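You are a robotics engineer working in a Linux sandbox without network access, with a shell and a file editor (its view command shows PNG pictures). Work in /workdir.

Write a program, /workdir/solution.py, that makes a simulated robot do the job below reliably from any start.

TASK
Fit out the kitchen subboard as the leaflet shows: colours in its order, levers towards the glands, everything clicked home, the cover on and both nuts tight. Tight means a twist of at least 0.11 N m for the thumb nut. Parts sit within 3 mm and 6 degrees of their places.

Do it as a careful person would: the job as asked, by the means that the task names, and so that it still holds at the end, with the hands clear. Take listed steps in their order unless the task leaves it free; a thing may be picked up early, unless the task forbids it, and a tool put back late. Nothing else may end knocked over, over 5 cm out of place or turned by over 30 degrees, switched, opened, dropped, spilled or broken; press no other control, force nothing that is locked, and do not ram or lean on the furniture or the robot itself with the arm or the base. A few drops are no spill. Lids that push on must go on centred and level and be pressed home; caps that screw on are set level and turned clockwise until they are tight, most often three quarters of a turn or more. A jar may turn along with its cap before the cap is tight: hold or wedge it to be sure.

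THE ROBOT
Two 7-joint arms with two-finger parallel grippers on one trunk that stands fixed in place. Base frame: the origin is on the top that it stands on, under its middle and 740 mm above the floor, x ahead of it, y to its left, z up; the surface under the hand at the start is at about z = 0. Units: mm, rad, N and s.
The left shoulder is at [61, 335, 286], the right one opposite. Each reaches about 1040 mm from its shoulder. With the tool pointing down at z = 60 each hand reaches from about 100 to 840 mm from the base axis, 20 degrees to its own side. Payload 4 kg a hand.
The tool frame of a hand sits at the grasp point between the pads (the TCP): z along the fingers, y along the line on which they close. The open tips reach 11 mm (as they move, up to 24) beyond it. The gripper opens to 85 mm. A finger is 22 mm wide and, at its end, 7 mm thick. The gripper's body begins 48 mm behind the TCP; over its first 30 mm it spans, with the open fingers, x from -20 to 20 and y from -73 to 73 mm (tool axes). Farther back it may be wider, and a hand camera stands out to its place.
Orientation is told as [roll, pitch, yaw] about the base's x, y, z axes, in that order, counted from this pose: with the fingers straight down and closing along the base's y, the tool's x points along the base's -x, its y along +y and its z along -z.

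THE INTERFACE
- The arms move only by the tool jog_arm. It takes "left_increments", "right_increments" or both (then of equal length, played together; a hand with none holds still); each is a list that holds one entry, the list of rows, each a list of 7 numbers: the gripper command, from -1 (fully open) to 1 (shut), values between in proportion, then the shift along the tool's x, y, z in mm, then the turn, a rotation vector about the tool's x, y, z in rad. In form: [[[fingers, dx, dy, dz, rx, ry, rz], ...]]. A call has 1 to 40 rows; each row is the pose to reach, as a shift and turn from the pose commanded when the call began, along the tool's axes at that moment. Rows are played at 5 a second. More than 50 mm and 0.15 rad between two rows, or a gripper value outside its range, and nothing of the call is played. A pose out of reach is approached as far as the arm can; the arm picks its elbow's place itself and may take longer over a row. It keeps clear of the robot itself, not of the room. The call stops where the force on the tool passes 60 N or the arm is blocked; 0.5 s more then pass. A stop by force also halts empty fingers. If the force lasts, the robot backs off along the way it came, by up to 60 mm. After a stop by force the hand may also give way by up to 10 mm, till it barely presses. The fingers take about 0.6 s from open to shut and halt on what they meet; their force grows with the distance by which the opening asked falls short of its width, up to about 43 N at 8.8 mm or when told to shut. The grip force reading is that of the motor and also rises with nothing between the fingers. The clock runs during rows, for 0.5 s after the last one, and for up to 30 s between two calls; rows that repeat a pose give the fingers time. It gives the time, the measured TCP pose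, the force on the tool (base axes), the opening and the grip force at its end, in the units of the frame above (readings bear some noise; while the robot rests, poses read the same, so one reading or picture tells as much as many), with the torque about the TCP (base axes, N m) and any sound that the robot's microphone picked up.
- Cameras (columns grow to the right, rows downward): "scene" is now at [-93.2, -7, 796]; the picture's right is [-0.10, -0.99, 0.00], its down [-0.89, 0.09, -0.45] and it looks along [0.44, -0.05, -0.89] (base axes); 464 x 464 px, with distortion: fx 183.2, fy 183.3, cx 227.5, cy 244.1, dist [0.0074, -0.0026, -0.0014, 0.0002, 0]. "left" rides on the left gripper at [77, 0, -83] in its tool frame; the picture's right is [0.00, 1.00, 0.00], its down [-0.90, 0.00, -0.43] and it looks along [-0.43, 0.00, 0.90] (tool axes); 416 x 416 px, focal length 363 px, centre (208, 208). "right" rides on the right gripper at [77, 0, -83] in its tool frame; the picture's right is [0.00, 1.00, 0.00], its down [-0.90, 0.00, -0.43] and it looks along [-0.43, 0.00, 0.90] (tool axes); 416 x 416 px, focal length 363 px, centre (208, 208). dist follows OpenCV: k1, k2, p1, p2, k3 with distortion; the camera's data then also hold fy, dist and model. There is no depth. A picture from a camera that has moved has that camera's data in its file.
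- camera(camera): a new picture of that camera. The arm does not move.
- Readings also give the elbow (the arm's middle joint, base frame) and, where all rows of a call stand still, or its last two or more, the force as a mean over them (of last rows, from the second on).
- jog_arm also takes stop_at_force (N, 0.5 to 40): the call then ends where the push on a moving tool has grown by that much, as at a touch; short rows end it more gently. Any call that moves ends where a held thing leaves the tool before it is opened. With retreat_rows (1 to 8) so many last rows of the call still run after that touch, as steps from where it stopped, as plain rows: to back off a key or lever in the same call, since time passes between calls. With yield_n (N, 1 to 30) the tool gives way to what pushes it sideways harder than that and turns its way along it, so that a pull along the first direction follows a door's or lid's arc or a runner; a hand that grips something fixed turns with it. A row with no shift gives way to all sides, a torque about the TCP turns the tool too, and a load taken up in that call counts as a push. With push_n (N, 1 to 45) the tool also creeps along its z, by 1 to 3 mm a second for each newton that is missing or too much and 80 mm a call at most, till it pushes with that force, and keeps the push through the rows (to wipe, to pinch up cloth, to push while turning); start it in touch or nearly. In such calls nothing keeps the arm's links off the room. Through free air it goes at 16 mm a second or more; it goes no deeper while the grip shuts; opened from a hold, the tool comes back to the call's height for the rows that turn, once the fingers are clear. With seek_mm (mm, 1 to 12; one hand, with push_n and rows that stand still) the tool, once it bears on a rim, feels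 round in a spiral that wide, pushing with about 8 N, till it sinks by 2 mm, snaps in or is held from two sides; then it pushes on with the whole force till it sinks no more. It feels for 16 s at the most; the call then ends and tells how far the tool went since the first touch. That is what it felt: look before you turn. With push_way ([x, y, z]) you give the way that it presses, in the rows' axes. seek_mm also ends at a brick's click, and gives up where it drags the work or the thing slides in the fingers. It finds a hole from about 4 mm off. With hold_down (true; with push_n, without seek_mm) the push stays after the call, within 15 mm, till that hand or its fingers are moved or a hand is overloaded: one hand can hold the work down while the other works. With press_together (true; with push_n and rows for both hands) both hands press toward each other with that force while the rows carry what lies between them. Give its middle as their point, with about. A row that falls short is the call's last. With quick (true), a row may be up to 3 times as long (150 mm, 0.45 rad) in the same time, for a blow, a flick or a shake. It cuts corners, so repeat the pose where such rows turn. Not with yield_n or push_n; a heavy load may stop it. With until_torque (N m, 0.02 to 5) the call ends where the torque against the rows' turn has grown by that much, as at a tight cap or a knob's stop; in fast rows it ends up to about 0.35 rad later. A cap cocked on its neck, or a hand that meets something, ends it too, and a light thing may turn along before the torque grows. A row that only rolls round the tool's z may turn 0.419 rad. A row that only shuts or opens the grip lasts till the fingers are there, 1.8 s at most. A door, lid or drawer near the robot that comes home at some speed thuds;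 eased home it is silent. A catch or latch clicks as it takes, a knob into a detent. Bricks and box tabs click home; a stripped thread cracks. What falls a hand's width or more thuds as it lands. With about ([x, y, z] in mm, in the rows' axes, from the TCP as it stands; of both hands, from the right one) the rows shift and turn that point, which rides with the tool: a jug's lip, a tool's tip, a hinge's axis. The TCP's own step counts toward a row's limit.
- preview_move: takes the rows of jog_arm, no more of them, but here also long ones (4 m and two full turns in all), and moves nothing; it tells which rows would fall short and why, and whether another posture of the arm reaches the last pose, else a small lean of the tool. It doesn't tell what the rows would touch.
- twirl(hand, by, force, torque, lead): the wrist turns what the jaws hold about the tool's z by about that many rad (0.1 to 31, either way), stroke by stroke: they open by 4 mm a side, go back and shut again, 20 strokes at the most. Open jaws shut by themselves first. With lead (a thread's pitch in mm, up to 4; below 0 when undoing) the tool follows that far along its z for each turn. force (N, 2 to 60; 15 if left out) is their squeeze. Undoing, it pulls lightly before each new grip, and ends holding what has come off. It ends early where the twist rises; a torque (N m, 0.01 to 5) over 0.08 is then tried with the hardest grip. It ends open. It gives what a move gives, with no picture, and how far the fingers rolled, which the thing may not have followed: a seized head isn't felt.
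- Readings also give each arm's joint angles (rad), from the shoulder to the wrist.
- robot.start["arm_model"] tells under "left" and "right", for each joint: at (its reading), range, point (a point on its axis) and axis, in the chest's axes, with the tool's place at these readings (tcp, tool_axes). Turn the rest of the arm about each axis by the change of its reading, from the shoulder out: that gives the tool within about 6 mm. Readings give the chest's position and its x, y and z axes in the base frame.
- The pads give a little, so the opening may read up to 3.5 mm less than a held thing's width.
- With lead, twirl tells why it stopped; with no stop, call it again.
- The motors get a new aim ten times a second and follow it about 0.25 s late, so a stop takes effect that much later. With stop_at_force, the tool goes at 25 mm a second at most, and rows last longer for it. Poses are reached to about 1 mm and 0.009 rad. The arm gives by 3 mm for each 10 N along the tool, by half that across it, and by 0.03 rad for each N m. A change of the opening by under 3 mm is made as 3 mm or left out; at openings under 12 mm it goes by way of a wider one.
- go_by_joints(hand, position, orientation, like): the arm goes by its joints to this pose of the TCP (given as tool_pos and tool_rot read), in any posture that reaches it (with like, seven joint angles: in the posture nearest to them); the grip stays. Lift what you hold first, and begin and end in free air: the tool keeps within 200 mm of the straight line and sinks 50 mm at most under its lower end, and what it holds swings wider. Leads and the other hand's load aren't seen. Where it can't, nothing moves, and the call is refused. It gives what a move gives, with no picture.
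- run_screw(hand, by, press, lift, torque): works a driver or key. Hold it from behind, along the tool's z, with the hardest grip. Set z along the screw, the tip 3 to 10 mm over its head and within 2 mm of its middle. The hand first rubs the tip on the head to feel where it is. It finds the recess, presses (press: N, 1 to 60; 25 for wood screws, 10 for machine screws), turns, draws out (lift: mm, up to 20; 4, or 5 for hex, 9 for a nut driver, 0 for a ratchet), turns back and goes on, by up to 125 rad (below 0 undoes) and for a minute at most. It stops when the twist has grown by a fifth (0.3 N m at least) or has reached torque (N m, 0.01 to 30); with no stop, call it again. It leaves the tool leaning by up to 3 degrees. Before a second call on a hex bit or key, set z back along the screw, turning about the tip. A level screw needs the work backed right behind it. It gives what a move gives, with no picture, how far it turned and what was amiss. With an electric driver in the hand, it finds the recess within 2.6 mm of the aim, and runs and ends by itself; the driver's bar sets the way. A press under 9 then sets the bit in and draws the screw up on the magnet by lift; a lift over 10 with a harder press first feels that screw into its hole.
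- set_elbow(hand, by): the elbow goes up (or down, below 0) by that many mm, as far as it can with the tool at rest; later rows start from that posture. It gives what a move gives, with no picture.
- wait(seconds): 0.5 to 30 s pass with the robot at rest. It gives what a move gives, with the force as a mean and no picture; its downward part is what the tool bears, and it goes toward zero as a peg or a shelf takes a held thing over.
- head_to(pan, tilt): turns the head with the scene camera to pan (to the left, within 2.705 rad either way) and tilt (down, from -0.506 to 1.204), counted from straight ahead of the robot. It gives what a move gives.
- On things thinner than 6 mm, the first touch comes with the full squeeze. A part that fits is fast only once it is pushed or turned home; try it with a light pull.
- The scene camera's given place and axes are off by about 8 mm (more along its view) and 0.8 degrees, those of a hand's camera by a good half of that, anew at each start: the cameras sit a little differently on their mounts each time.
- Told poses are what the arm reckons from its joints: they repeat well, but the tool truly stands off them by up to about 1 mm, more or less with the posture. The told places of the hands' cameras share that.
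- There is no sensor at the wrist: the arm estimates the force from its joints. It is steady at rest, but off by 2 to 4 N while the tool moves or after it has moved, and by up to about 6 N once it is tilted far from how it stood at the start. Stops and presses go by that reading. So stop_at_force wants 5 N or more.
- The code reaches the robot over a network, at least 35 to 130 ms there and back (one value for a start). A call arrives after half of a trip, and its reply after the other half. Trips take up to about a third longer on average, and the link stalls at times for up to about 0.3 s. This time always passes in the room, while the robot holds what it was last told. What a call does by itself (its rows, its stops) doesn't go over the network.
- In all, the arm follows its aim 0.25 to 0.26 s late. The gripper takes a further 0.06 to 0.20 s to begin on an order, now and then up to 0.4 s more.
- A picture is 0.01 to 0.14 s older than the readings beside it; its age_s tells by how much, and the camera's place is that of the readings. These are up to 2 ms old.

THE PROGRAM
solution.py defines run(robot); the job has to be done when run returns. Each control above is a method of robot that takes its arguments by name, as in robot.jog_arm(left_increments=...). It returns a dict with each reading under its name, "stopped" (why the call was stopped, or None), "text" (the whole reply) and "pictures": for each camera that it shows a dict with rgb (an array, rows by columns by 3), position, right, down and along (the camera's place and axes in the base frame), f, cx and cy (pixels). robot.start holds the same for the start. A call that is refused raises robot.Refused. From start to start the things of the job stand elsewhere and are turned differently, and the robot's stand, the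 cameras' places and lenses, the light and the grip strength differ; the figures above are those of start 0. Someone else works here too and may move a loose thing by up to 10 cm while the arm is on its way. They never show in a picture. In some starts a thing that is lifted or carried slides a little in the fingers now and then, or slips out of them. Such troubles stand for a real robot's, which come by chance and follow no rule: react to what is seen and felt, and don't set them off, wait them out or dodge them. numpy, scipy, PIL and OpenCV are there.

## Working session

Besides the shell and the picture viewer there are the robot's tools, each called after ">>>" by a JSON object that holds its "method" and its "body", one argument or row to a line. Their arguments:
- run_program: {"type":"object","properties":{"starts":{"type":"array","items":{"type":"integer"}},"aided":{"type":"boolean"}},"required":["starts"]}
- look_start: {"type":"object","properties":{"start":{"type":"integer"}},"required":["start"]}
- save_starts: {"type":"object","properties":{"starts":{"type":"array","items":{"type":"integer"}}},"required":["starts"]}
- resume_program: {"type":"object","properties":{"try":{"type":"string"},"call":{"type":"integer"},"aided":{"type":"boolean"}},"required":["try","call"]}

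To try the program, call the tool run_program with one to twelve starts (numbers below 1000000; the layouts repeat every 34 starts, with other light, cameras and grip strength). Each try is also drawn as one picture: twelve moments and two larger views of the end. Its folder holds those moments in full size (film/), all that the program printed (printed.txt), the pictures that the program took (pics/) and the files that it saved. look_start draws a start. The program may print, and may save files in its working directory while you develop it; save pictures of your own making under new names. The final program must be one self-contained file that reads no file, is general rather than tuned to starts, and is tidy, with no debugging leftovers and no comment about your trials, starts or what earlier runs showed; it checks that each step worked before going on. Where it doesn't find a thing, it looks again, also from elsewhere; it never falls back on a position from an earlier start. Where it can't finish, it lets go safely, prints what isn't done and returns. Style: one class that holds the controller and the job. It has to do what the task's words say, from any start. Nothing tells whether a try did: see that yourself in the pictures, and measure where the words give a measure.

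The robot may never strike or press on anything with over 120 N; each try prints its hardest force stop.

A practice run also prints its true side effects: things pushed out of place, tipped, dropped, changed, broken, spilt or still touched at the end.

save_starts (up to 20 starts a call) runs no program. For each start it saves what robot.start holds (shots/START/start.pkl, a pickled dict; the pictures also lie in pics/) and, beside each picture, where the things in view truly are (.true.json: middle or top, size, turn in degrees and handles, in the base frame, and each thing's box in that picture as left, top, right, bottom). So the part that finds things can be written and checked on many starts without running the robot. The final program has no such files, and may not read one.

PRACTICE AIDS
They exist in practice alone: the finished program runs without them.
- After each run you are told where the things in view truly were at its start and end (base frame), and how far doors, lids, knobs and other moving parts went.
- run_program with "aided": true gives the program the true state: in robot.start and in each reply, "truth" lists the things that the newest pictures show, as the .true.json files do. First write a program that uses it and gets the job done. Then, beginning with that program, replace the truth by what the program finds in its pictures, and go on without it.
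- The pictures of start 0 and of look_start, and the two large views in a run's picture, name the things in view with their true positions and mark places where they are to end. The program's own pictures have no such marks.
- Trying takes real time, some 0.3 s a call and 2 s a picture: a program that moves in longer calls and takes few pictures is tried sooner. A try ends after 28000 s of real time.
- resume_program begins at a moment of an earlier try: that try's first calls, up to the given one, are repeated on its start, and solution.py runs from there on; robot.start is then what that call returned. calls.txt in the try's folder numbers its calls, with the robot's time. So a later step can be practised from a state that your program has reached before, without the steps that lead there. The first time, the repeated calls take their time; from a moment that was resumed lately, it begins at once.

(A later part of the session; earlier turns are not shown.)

View /tmp/a.png

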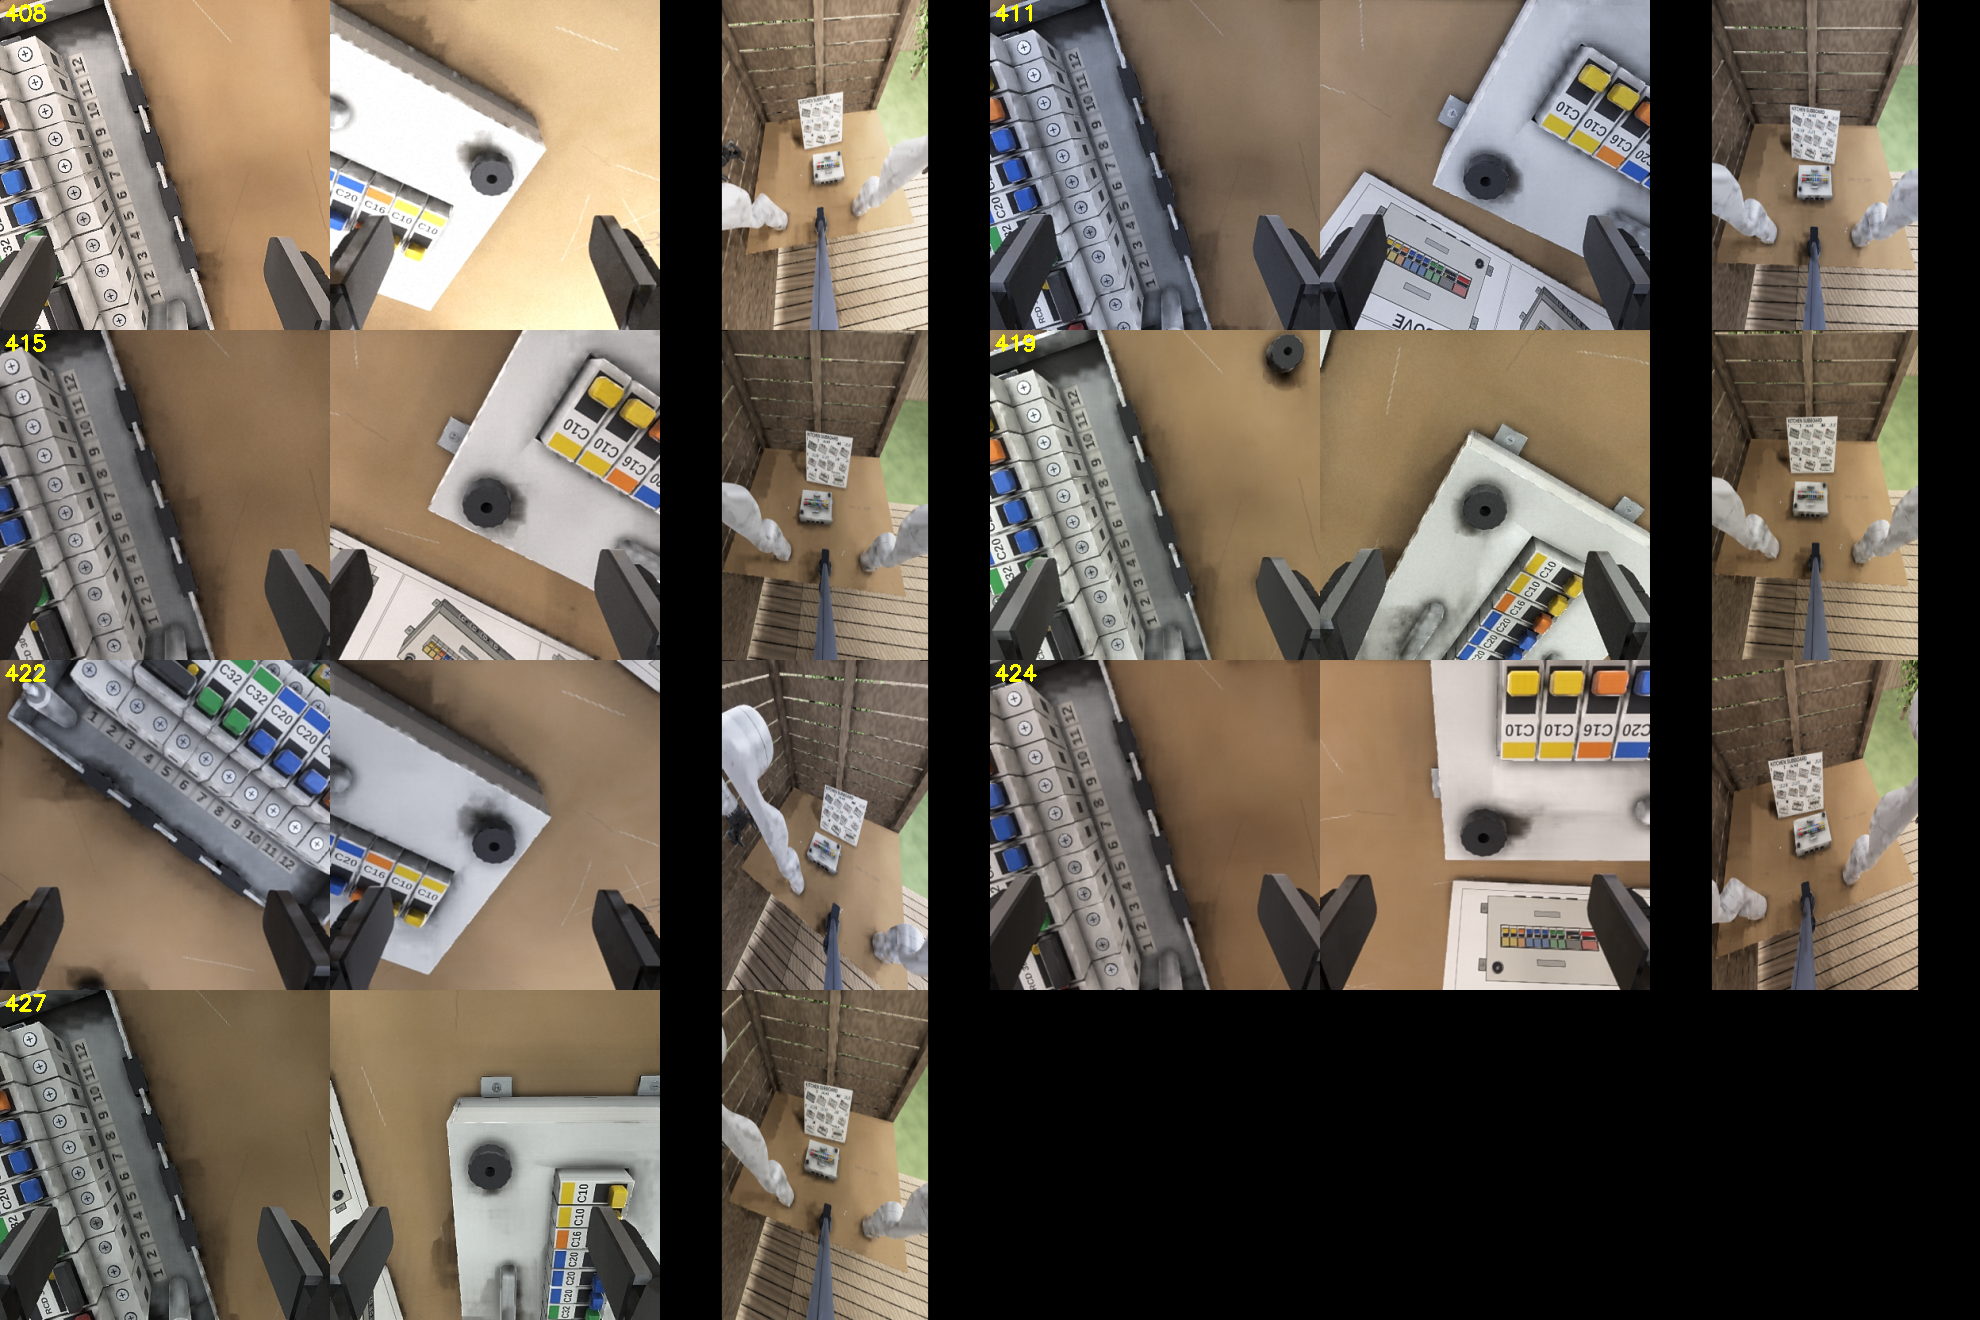

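```bash
cd /workdir; cat dev/src/00_head.py dev/src/10_shapes.py dev/src/20_robot.py
```

```text
"""Fits out the kitchen subboard: bars, glands, rail modules, end bracket, cover and nuts.

The head camera finds the enclosure and the leaflet. Each hand camera is calibrated on the
enclosure and then finds the parts by matching their shapes. Every part is looked at closely,
stood up or moved to an open spot if need be, measured in the fingers, fitted by touch and checked.

Lengths are in mm and poses are 4 x 4 matrices, in the base frame unless said otherwise. The
enclosure's own frame has x along the rail, y from the glands to the bar holders, and z up.
"""
import itertools
import math
from contextlib import suppress
from functools import lru_cache
from types import SimpleNamespace as Record

import cv2
import numpy as np
from scipy.ndimage import maximum_filter1d
from scipy.sparse.csgraph import dijkstra
from scipy.spatial.distance import cdist
from scipy.spatial.transform import Rotation

# ------------------------------------------------------------------------------------- geometry

X, Y, Z = np.eye(3)
TOOL_DOWN = np.diag([-1.0, 1.0, -1.0, 1.0])
MOST_PLANES = 14


def pose(position=(0, 0, 0), turn=(0, 0, 0)):
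    """A pose from a position and a rotation vector."""
    result = np.eye(4)
    result[:3, :3] = cv2.Rodrigues(np.asarray(turn, float))[0]
    result[:3, 3] = position
    return result


def turned(axis, angle):
    return pose(turn=axis * angle)


def inverse(frame):
    result = np.eye(4)
    result[:3, :3] = frame[:3, :3].T
    result[:3, 3] = -frame[:3, 3] @ frame[:3, :3]
    return result


def moved(frame, points):
    return np.asarray(points) @ frame[:3, :3].T + frame[:3, 3]


def turn_of(frame):
    return Rotation.from_matrix(frame[:3, :3]).as_rotvec()


def apart(first, second):
    """The distance and the angle between two poses."""
    cosine = (np.sum(first[:3, :3] * second[:3, :3]) - 1) / 2
    return math.dist(first[:3, 3], second[:3, 3]), math.acos(min(1.0, max(-1.0, cosine)))


def wrapped(angle):
    return (angle + math.pi) % math.tau - math.pi


def between(start, end, step, angle_step=0.14):
    """Poses on the straight way from one pose to another, without the first."""
    distance, angle = apart(start, end)
    count = max(1, math.ceil(max(distance / step, angle / angle_step)))
    shift, turn = (end - start)[:3, 3], turn_of(inverse(start) @ end)
    return [pose(share * shift) @ start @ pose(turn=share * turn) for share in np.arange(1, count + 1) / count]


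def grid(*axes):
    return np.stack(np.meshgrid(*axes, indexing="ij"), -1).reshape(-1, len(axes))


def prism(outline, span, paint, axis=2):
    """A solid: the convex hull of an outline, drawn out along an axis."""
    ring = cv2.convexHull(np.float32(outline))[:, 0].astype(float)
    order = ([2, 0, 1], [0, 2, 1], [0, 1, 2])[axis]
    low, high = (np.c_[ring, np.full(len(ring), end)][:, order] for end in sorted(span))
    middle, along = (low + high).mean(0) / 2, np.eye(3)[axis]
    normals = np.vstack([-along, along, np.cross(np.roll(low, -1, 0) - low, along)])
    anchors = np.vstack([low[0], high[0], low])
    normals *= np.sign(((anchors - middle) * normals).sum(1))[:, None]
    normals /= np.linalg.norm(normals, axis=1)[:, None]
    bevels = np.delete(np.vstack([np.eye(3), -np.eye(3)]), (axis, axis + 3), 0)
    planes = np.vstack([np.c_[normals, (normals * anchors).sum(1)], np.c_[bevels, (low @ bevels.T).max(0)]])
    edges = np.stack([np.vstack([low, high, low]),
                      np.vstack([np.roll(low, -1, 0), np.roll(high, -1, 0), high])], 1)
    return Record(planes=planes, corners=np.vstack([low, high]), edges=edges, paint=paint)


def block(x, y, z, paint):
    """A solid box. Each side is a pair of limits, or a number for a span around zero."""
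    x, y, z = (side if isinstance(side, tuple) else (-side, side) for side in (x, y, z))
    return prism(list(itertools.product(x, y)), z, paint)


def chamfered(solid, insets):
    """A box that tapers from its underside down to z = 0, by some insets in x and y."""
    ring = solid.corners[:4]
    foot = (ring - np.sign(ring - ring.mean(0)) * (*insets, 0)) * (1, 1, 0)
    normals = np.cross(np.roll(foot, -1, 0) - foot, ring - foot)
    normals *= -np.sign(normals[:, 2:]) / np.linalg.norm(normals, axis=1)[:, None]
    edges = np.stack([np.vstack([foot, foot]), np.vstack([np.roll(foot, -1, 0), ring])], 1)
    return Record(planes=np.vstack([(0, 0, -1, 0), solid.planes[1:], np.c_[normals, (normals * foot).sum(1)]]),
                  corners=np.vstack([foot, solid.corners]), edges=np.vstack([edges, solid.edges]), paint=solid.paint)


def column(x, y, radius, z, paint):
    angles = np.arange(12) * math.tau / 12
    return prism(np.c_[x + radius * np.cos(angles), y + radius * np.sin(angles)], z, paint)


def body_of(solids):
    """Solids stacked into arrays for casting rays."""
    centres = np.array([solid.corners.mean(0) for solid in solids])
    return Record(
        planes=np.array([np.resize(solid.planes, (MOST_PLANES, 4)) for solid in solids]),
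        paints=np.array([solid.paint for solid in solids]), centres=centres,
        radii=np.array([np.linalg.norm(solid.corners - centre, axis=1).max()
                        for solid, centre in zip(solids, centres)]))


def placed(frame, body):
    normals = body.planes[..., :3] @ frame[:3, :3].T
    planes = np.dstack([normals, body.planes[..., 3] + normals @ frame[:3, 3]])
    return Record(planes=planes, paints=body.paints, centres=moved(frame, body.centres),
                  radii=body.radii)


def grown(body, margin):
    return Record(planes=body.planes + (0, 0, 0, margin), paints=body.paints, centres=body.centres,
                  radii=body.radii + 2 * margin)


def joined(bodies):
    return Record(**{name: np.concatenate([getattr(body, name) for body in bodies])
                     for name in ("planes", "paints", "centres", "radii")})


def beam(start, end, radius):
    """A round bar between two points, as a body."""
    way = np.subtract(end, start)
    length = np.linalg.norm(way)
    axis = np.cross(Z, way) + 1e-9 * X
    frame = pose(start, axis / np.linalg.norm(axis) * math.acos(way[2] / length))
    return placed(frame, body_of([column(0, 0, radius, (0, length), OTHER)]))


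def cast(body, origins, rays, margin=0.0):
    """Where unit rays first meet a body grown by a margin: distance, paint and face normal."""
    origins, rays = np.broadcast_arrays(origins, rays)
    ahead = rays @ body.centres.T - (rays * origins).sum(1)[:, None]
    squared = (body.centres ** 2).sum(1) - 2 * origins @ body.centres.T
    squared += (origins ** 2).sum(1)[:, None] - ahead ** 2
    ray, solid = np.nonzero(squared < (body.radii + 2 * margin + 0.1) ** 2)
    planes = body.planes[solid]
    slope = np.einsum("nkj,nj->nk", planes[..., :3], rays[ray])
    slope[abs(slope) < 1e-9] = 1e-9
    steps = (planes[..., 3] + margin - np.einsum("nkj,nj->nk", planes[..., :3], origins[ray])) / slope
    entries = np.where(slope < 0, steps, -np.inf)
    entry, leave = entries.max(1), np.where(slope > 0, steps, np.inf).min(1)
    hits = np.nonzero((entry < leave) & (leave > 0))[0]
    hits = hits[np.argsort(-entry[hits])]
    distance, paint = np.full(len(rays), 1e6), np.full(len(rays), TABLE)
    normal = np.zeros((len(rays), 3))
    distance[ray[hits]] = np.maximum(entry[hits], 0)
    paint[ray[hits]] = body.paints[solid[hits]]
    normal[ray[hits]] = planes[hits, entries[hits].argmax(1), :3]
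    return distance, paint, normal


def gaps(body, points, reach=30.0):
    """How far each point is from a body, up to reach; below zero inside it."""
    squared = (points ** 2).sum(1)[:, None] - 2 * points @ body.centres.T + (body.centres ** 2).sum(1)
    point, solid = np.nonzero(squared < (body.radii + reach) ** 2)
    planes = body.planes[solid]
    beyond = np.einsum("nkj,nj->nk", planes[..., :3], points[point]) - planes[..., 3]
    result = np.full(len(points), float(reach))
    np.minimum.at(result, point, beyond.max(1))
    return result


def heights(body, points, margin):
    """How high a body grown by a margin reaches over or under each point; 0 on the bare table."""
    return np.maximum(2000 - cast(body, points * (1, 1, 0) + 2000 * Z, -Z, margin)[0], 0)


def along_edges(solids, spacing):
    """Points spread along the edges of solids, and the edges' directions there."""
    edges = np.vstack([solid.edges for solid in solids])
    ways = edges[:, 1] - edges[:, 0]
    lengths = np.linalg.norm(ways, axis=1)
    counts = np.round(lengths / spacing + 0.25).astype(int)
    index = np.repeat(np.arange(len(edges)), counts)
    shares = np.concatenate([(np.arange(count) + 0.5) / max(count, 1) for count in counts])
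    return edges[index, 0] + ways[index] * shares[:, None], ways[index] / lengths[index, None]


def outline_points(solids, spacing):
    return np.vstack([along_edges(solids, spacing)[0]] + [solid.corners for solid in solids])


# ---------------------------------------------------------------------------------------- shapes

TABLE, WHITE, GREY, DARK, BRASS, RED, GREEN, BLUE, YELLOW, ORANGE, TINT, OTHER, STEEL = range(13)
COLOUR_NAMES = {None: "", DARK: "black ", RED: "red ", GREEN: "green ", BLUE: "blue ",
                YELLOW: "yellow ", ORANGE: "orange "}
SIDES = (-1, 1)
TABLE_X, TABLE_Y = (-700, 700), (-400, 480)
NOTCHES, HOLDERS, STUDS = (-63, -21, 21, 63), {BLUE: -42, GREEN: 42}, ((-116, -64), (116, 64))
CLICK_FORCE = 45


def shape(name, solids, spacing, grips=(), ups=(Z,), tints=(None,), folds=1):
    """A thing's model, with its origin under its middle.

    grips: the face pairs that may be pinched, as (axis, limits in x, y and z).
    ups: its axes that may point up when it lies on the table.
    tints: the colours that its TINT solids come in. folds: its symmetry about z.
    """
    corners = np.vstack([solid.corners for solid in solids])
    low, high = corners.min(0), corners.max(0)
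    return Record(name=name, body=body_of(solids), edges=along_edges(solids, spacing),
                  outline=outline_points(solids, 3 * spacing), low=low, high=high,
                  middle=(low + high) / 2, radius=np.linalg.norm(high - low) / 2, tints=tints,
                  grips=[(axis, np.array(limits, float)) for axis, *limits in grips], folds=folds,
                  ups=ups, spacing=spacing, photographed=False,
                  symmetries=[turned(Z, math.tau * k / folds) for k in range(folds)])


def rail_feet(half, outer, paint):
    outline = ((17.8, 5), (17.8, 1.5), (19.3, 0), (outer - 1.5, 0), (outer, 1.5), (outer, 5))
    return [prism([(side * y, z) for y, z in outline], (-half, half), paint, 0) for side in SIDES]


def module_shape(name, half, lever, label, tints):
    width = (-half, half)
    solids = [block(half, 42.5, (5, 49), WHITE), block(half, 22.3, (48, 68), WHITE),
              block(lever, (-17, -7.5), (68, 76), TINT), block(half - 1.2, label, (67, 68.1), TINT),
              block(half - 1.2, (-18, 1), (67, 68.1), DARK)] + rail_feet(half, 42.5, WHITE)
    grips = [(1, width, (-22.3, 22.3), (49, 68)), (0, width, (-22.3, 22.3), (20, 68)),
             (0, width, (-42.5, 42.5), (5, 49))]
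    grips += [(2, width, ends, (0, 49)) for ends in ((-42.5, -23), (23, 42.5))]
    return shape(name, solids, 2, grips, (Z, X, -X, Y, -Y), tints)


def enclosure_shape():
    solids = [block(140, 90, (0, 4), GREY), block(140, (87, 90), (0, 30), GREY),
              block(140, (-90, -87), (0, 10), GREY), block(131.5, 12.5, (0, 5), OTHER),
              block((-118, -108.5), 22, (8.5, 40), GREY), block(108, (-57, -45), (0, 4.2), WHITE)]
    cuts = [-140] + [x + side * 11.3 for x in NOTCHES for side in SIDES] + [140]
    solids += [block(span, (-90, -87), (0, 30), GREY) for span in zip(cuts[::2], cuts[1::2])]
    for side in SIDES:
        solids += [block((side * 137, side * 140), 90, (0, 30), GREY),
                   block(131.5, (side * 12.5, side * 17.5), (10.5, 11.5), OTHER)]
        solids += [block((side * 140, side * 157), (y - 12, y + 12), (0, 4), GREY) for y in (-60, 60)]
    for colour, x in HOLDERS.items():
        solids += [block((x - 31.6, x + 31.6), (51.4, 72.6), (0, 18), GREY),
                   block((x - 20, x + 20), (58, 66), (17, 18.1), colour)]
        for side in SIDES:
            solids.append(block((x + side * 28.5, x + side * 31.6), (51.4, 72.6), (0, 22), GREY))
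            solids += [block((x + side * 12, x + side * 31.6), y, (0, 22), GREY)
                       for y in ((51.4, 54.5), (69.5, 72.6))]
    for x, y in STUDS:
        solids += [column(x, y, 8.1, (0, 57), GREY), column(x, y, 2.8, (57, 71.5), OTHER)]
    return shape("enclosure", solids, 4)


def cover_shape():
    solids = []
    for side in SIDES:
        solids += [block(140, (side * 23.3, side * 90), (29.5, 32.5), WHITE),
                   block((side * 109, side * 140), 90, (29.5, 32.5), WHITE),
                   block(140, (side * 87, side * 90), (0, 32.5), WHITE),
                   block((side * 137, side * 140), 90, (0, 32.5), WHITE),
                   block(29, (side * 47.2, side * 57.2), (32.5, 46), WHITE),
                   column(side * 116, side * 64, 3.9, (31, 32.6), OTHER)]
    ribs = [(1, (-29, 29), ends, (32.5, 46)) for ends in ((-57.2, -47.2), (47.2, 57.2))]
    return shape("cover", solids, 5, ribs, folds=2)


def gland_shape():
    solids = [chamfered(block(10.7, 2.9, (2.5, 20), DARK), (1.9, 0.9))]
    solids += [chamfered(block(14, (side * 1.85, side * 5.5), (2.5, 20), DARK), (0.5, 0.9)) for side in SIDES]
    grips = [(axis, (-14, 14), (-5.5, 5.5), (0, 20)) for axis in (1, 0, 2)]
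    return shape("gland", solids, 1.5, grips, (Z, Y, X, -Z), folds=2)


ENCLOSURE, COVER, GLAND = enclosure_shape(), cover_shape(), gland_shape()
BREAKER = module_shape("breaker", 8.75, 5.8, (10.5, 21), (GREEN, BLUE, ORANGE, YELLOW))
MODULE = module_shape("module", 17.75, 15, (13.8, 20.8), (RED, DARK))
BAR = shape("bar", [chamfered(block(28, 7, (1.5, 13), TINT), (0.9, 0.8)), block(26, 4, (13, 21), BRASS)]
            + [column(x, 0, 3.9, (20, 21.1), STEEL) for x in range(-20, 21, 10)], 2,
            [(axis, (-28, 28), (-7, 7), (0, 13)) for axis in (1, 0)]
            + [(2, (-26, 26), (-4, 4), (0, 21))], (Z, Y, -Z), (BLUE, GREEN), folds=2)
BRACKET = shape("end bracket",
                [block(5, 26, (5, 34), GREY), column(0, 0, 3.7, (33, 34.1), STEEL)] + rail_feet(5, 26, GREY), 2,
                [(axis, (-5, 5), (-26, 26), (0, 34)) for axis in (1, 0)] + [(2, (-5, 5), (-17.8, 17.8), (5, 34))]
                + [(2, (-5, 5), ends, (0, 34)) for ends in ((-26, -17.8), (17.8, 26))], (Z, X, Y, -Z), folds=2)
NUT = shape("thumb nut", [column(0, 0, 12.9, (5, 16), DARK), column(0, 0, 8, (0, 5), DARK),
                          column(0, 0, 3.2, (-0.1, 16.1), OTHER)], 1.5,
            [(1, (-6, 6), (-12.5, 12.5), (5, 16)), (2, (-7, 7), (-7, 7), (0, 16))], (Z, X, -Z), folds=12)
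LEAFLET = shape("leaflet", [prism([(0, 0), (4, 0), (153, 263), (149, 265)], (-210, 210), WHITE, 0),
                            block(210, (0, 193), (0, 3), WHITE)]
                + [prism([(6, 3), (180, 3), (130, 220)], (x - 1, x + 1), WHITE, 0) for x in (-145, 145)], 10)
KINDS = (COVER, MODULE, BREAKER, BAR, BRACKET, NUT, GLAND)
WALLS = body_of([block((-800, -750), 1500, (-100, 1500), OTHER), block(1500, (480, 530), (-100, 1500), OTHER)])
TABLE_TOP = body_of([block(1500, 1500, (-200, 0), TABLE)])


def leaflet_steps():
    """The parts in the leaflet's order, each with its seat in the enclosure's frame.

    entry: how far over its seat a part is still clear. aside: how far to the right it comes down.
    early: how far over its seat it may bear at most when it is in line. force: what takes it home.
    """
    def step(model, tint, place, entry, early, force, aside=0.0):
        return Record(shape=model, tint=tint, seat=pose(place), entry=entry, early=early, force=force, aside=aside)

    steps = [step(BAR, tint, (x, 62, 18), 7, 2.4, CLICK_FORCE) for tint, x in HOLDERS.items()]
    steps += [step(GLAND, None, (x, -88.5, 10), 23, 2.8, 25) for x in NOTCHES]
    row = [(MODULE, RED, 36), (MODULE, DARK, 36)]
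    row += [(BREAKER, tint, 18) for tint in (GREEN, GREEN, BLUE, BLUE, BLUE, ORANGE, YELLOW, YELLOW)]
    left = -108
    for model, tint, width in row + [(BRACKET, None, 10.5)]:
        steps.append(step(model, tint, (left + width / 2, 0, 6.5), 8, 2.8, CLICK_FORCE, aside=3))
        left += width
    steps.append(step(COVER, None, (0, 0, 30), 19, 2.8, 20))
    return steps + [step(NUT, None, (x, y, 62.5), 12, 5.9, 15) for x, y in STUDS]


# ----------------------------------------------------------------------------------------- robot

SHOULDERS = {"left": np.array([61.0, 335.0, 286.0]), "right": np.array([61.0, -335.0, 286.0])}
MIRROR = {"left": 1, "right": -1}
UPPER_ARM, FOREARM, HAND_LENGTH = 421.0, 314.4, 309.5
NEAREST_WRIST, FARTHEST_WRIST = 252.0, 722.0
WIDEST_OPENING = 85.0
MAST = np.array([(0, 0, 90), (-160, 0, 780)])
TRUNK = joined([body_of([block((-105, 70), 28, (84, 103), OTHER)]), beam(*MAST, 17),
                beam((0, 0, 0), (0, 0, 85), 45), beam((-72, 0, 85), (-72, 0, 127), 18)]
               + [beam((60, 330 * side, 0), (60, 330 * side, 220), 49) for side in SIDES]
               + [body_of([block((10, 60), (299 * side, 361 * side), (0, 105), WHITE) for side in SIDES])]
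               + [beam(shoulder - 70 * Z, shoulder + 50 * Z, 58) for shoulder in SHOULDERS.values()])


def tip_reach(opening):
    """How far the fingertips stand out beyond the TCP."""
    return 57.15 * math.sqrt(1 - (opening / 114.3 - 0.0924) ** 2) - 32.4


@lru_cache(None)
def hand_model(opening):
    """The gripper with its camera and wrist, in the tool frame."""
    tip, pad = tip_reach(opening), opening / 2
    fingers = []
    links = [block(20, 22, (-100, -48), OTHER), column(0, 0, 40, (-170, -99), OTHER),
             column(0, 0, 48, (-350, -170), OTHER), block((-56, -32), 19, (-119, -79), OTHER),
             block((66, 99), 14, (-114, -81), OTHER), block((35, 85), 46, (-166, -141), OTHER)]
    knuckle = [(pad + 1, tip - 37), (pad + 13, tip - 37), (pad + 31, tip - 43),
               (max(pad + 31, 66), -60), (68, -93), (6, -93)]
    for side in SIDES:
        fingers += [block(11, (side * pad, side * (pad + 7.5)), (tip - 37.5, tip), OTHER),
                    block(11, (side * (pad + 7), side * (pad + 12.5)), (tip - 37, tip - 7), OTHER)]
        links.append(prism([(side * y, z) for y, z in knuckle], (-19.5, 19.5), OTHER, 0))
    tips = outline_points(fingers, 5)
    return Record(body=body_of(fingers + links), fingers=body_of(fingers + links[-2:]),
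                  corners=outline_points(fingers + links[-2:], 99), sparse=outline_points(fingers + links, 99),
                  points=np.vstack([tips, outline_points(links[-2:], 9),
                                    outline_points(links[:-2], 24)]))


def postures(hand, tools):
    """For tool poses: joint angles with the elbow up, how far within the arm's limits, points along the forearm."""
    wrists = tools[:, :3, 3] - HAND_LENGTH * tools[:, :3, 2] - SHOULDERS[hand]
    span, bearing = np.linalg.norm(wrists, axis=1), np.arctan2(wrists[:, 1], wrists[:, 0])
    bend = np.arccos(np.clip((span ** 2 - UPPER_ARM ** 2 - FOREARM ** 2) / (2 * UPPER_ARM * FOREARM), -1, 1))
    slope = np.arccos(wrists[:, 2] / span)
    lean = slope - np.arctan2(FOREARM * np.sin(bend), UPPER_ARM + FOREARM * np.cos(bend))
    forearms = Rotation.from_euler("ZY", np.c_[bearing, lean + bend]).as_matrix()
    local = forearms.transpose(0, 2, 1) @ tools[:, :3, :3]
    swing, pitch = np.arctan2(local[:, 1, 2], local[:, 0, 2]), np.arccos(np.clip(local[:, 2, 2], -1, 1))
    roll = np.arctan2(-local[:, 2, 1], local[:, 2, 0])
    play = np.min([2.85 - abs(bearing), 1.9 - abs(swing), pitch - 0.2, 1.9 - pitch, 2.8 - abs(roll)], 0)
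    links = SHOULDERS[hand] + wrists - np.linspace(0, FOREARM, 6)[:, None, None] * forearms[:, :, 2]
    to_mast = np.hypot(links[..., 0] - np.interp(links[..., 2], MAST[:, 2], MAST[:, 0]), links[..., 1]).min(0)
    ease = np.min([span - NEAREST_WRIST, FARTHEST_WRIST - span, 150 * play, to_mast - 80], 0)
    side = MIRROR[hand]
    return np.c_[-side * bearing, lean, 0 * lean, bend, side * swing, pitch, side * roll], ease, links


def roomy(hand, tools, around):
    """Which of some tool poses an arm can take, clear of the tall things and the other arm around it."""
    _, ease, links = postures(hand, tools)
    points = hand_model(60).sparse[::3] @ tools[:, :3, :3].transpose(0, 2, 1) + tools[:, None, :3, 3]
    to_tall, to_rival = (gaps(body, links.reshape(-1, 3), 90).reshape(links.shape[:2]).min(0)
                         for body in (around.tall, around.rival))
    to_hand = gaps(around.rival, points.reshape(-1, 3), 50).reshape(points.shape[:2]).min(1)
    return (ease > 0) & (to_tall > 62) & (to_rival > 85) & (to_hand > 42)


def arm_body(hand, elbow, tool, gripper):
    """An arm as a body, with a given one for its gripper."""
    return joined([beam(SHOULDERS[hand], elbow, 55), beam(elbow, moved(tool, -HAND_LENGTH * Z), 50),
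                   placed(tool, gripper)])


def chain_of(model, chest):
    """An arm's joints and tool in the base frame, from the robot's own model of it."""
    tool = pose(model["tcp"])
    tool[:3, :3] = Rotation.from_matrix(np.transpose(model["tool_axes"])).as_matrix()
    return Record(at=np.array(model["at"]), points=moved(chest, model["point"]), tool=chest @ tool,
                  axes=np.array(model["axis"]) @ chest[:3, :3].T)


def limbs(chain, angles):
    """The shoulder, the elbow, the wrist and the tool's pose for some joint angles."""
    frame, joints = np.eye(4), []
    for point, axis, change in zip(chain.points, chain.axes, angles - chain.at):
        joints.append(moved(frame, point))
        frame = frame @ pose(point, axis * change) @ pose(-point)
    return joints[1], joints[3], joints[5], frame @ chain.tool


def drawn_in(hand, bearing, yaw=None, radius=280, height=340):
    """An upright tool pose close to the shoulder; with no yaw, the camera faces outward."""
    position = SHOULDERS[hand] * (1, 1, 0) + (radius * math.cos(bearing), radius * math.sin(bearing), height)
    return pose(position, Z * (bearing + math.pi if yaw is None else yaw)) @ TOOL_DOWN


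def bearing_of(hand, tool):
    """The direction of a tool's wrist from the shoulder, and the tool's yaw."""
    dx, dy, _ = tool[:3, 3] - HAND_LENGTH * tool[:3, 2] - SHOULDERS[hand]
    return math.atan2(dy, dx), math.atan2(-tool[0, 1], tool[1, 1])
```

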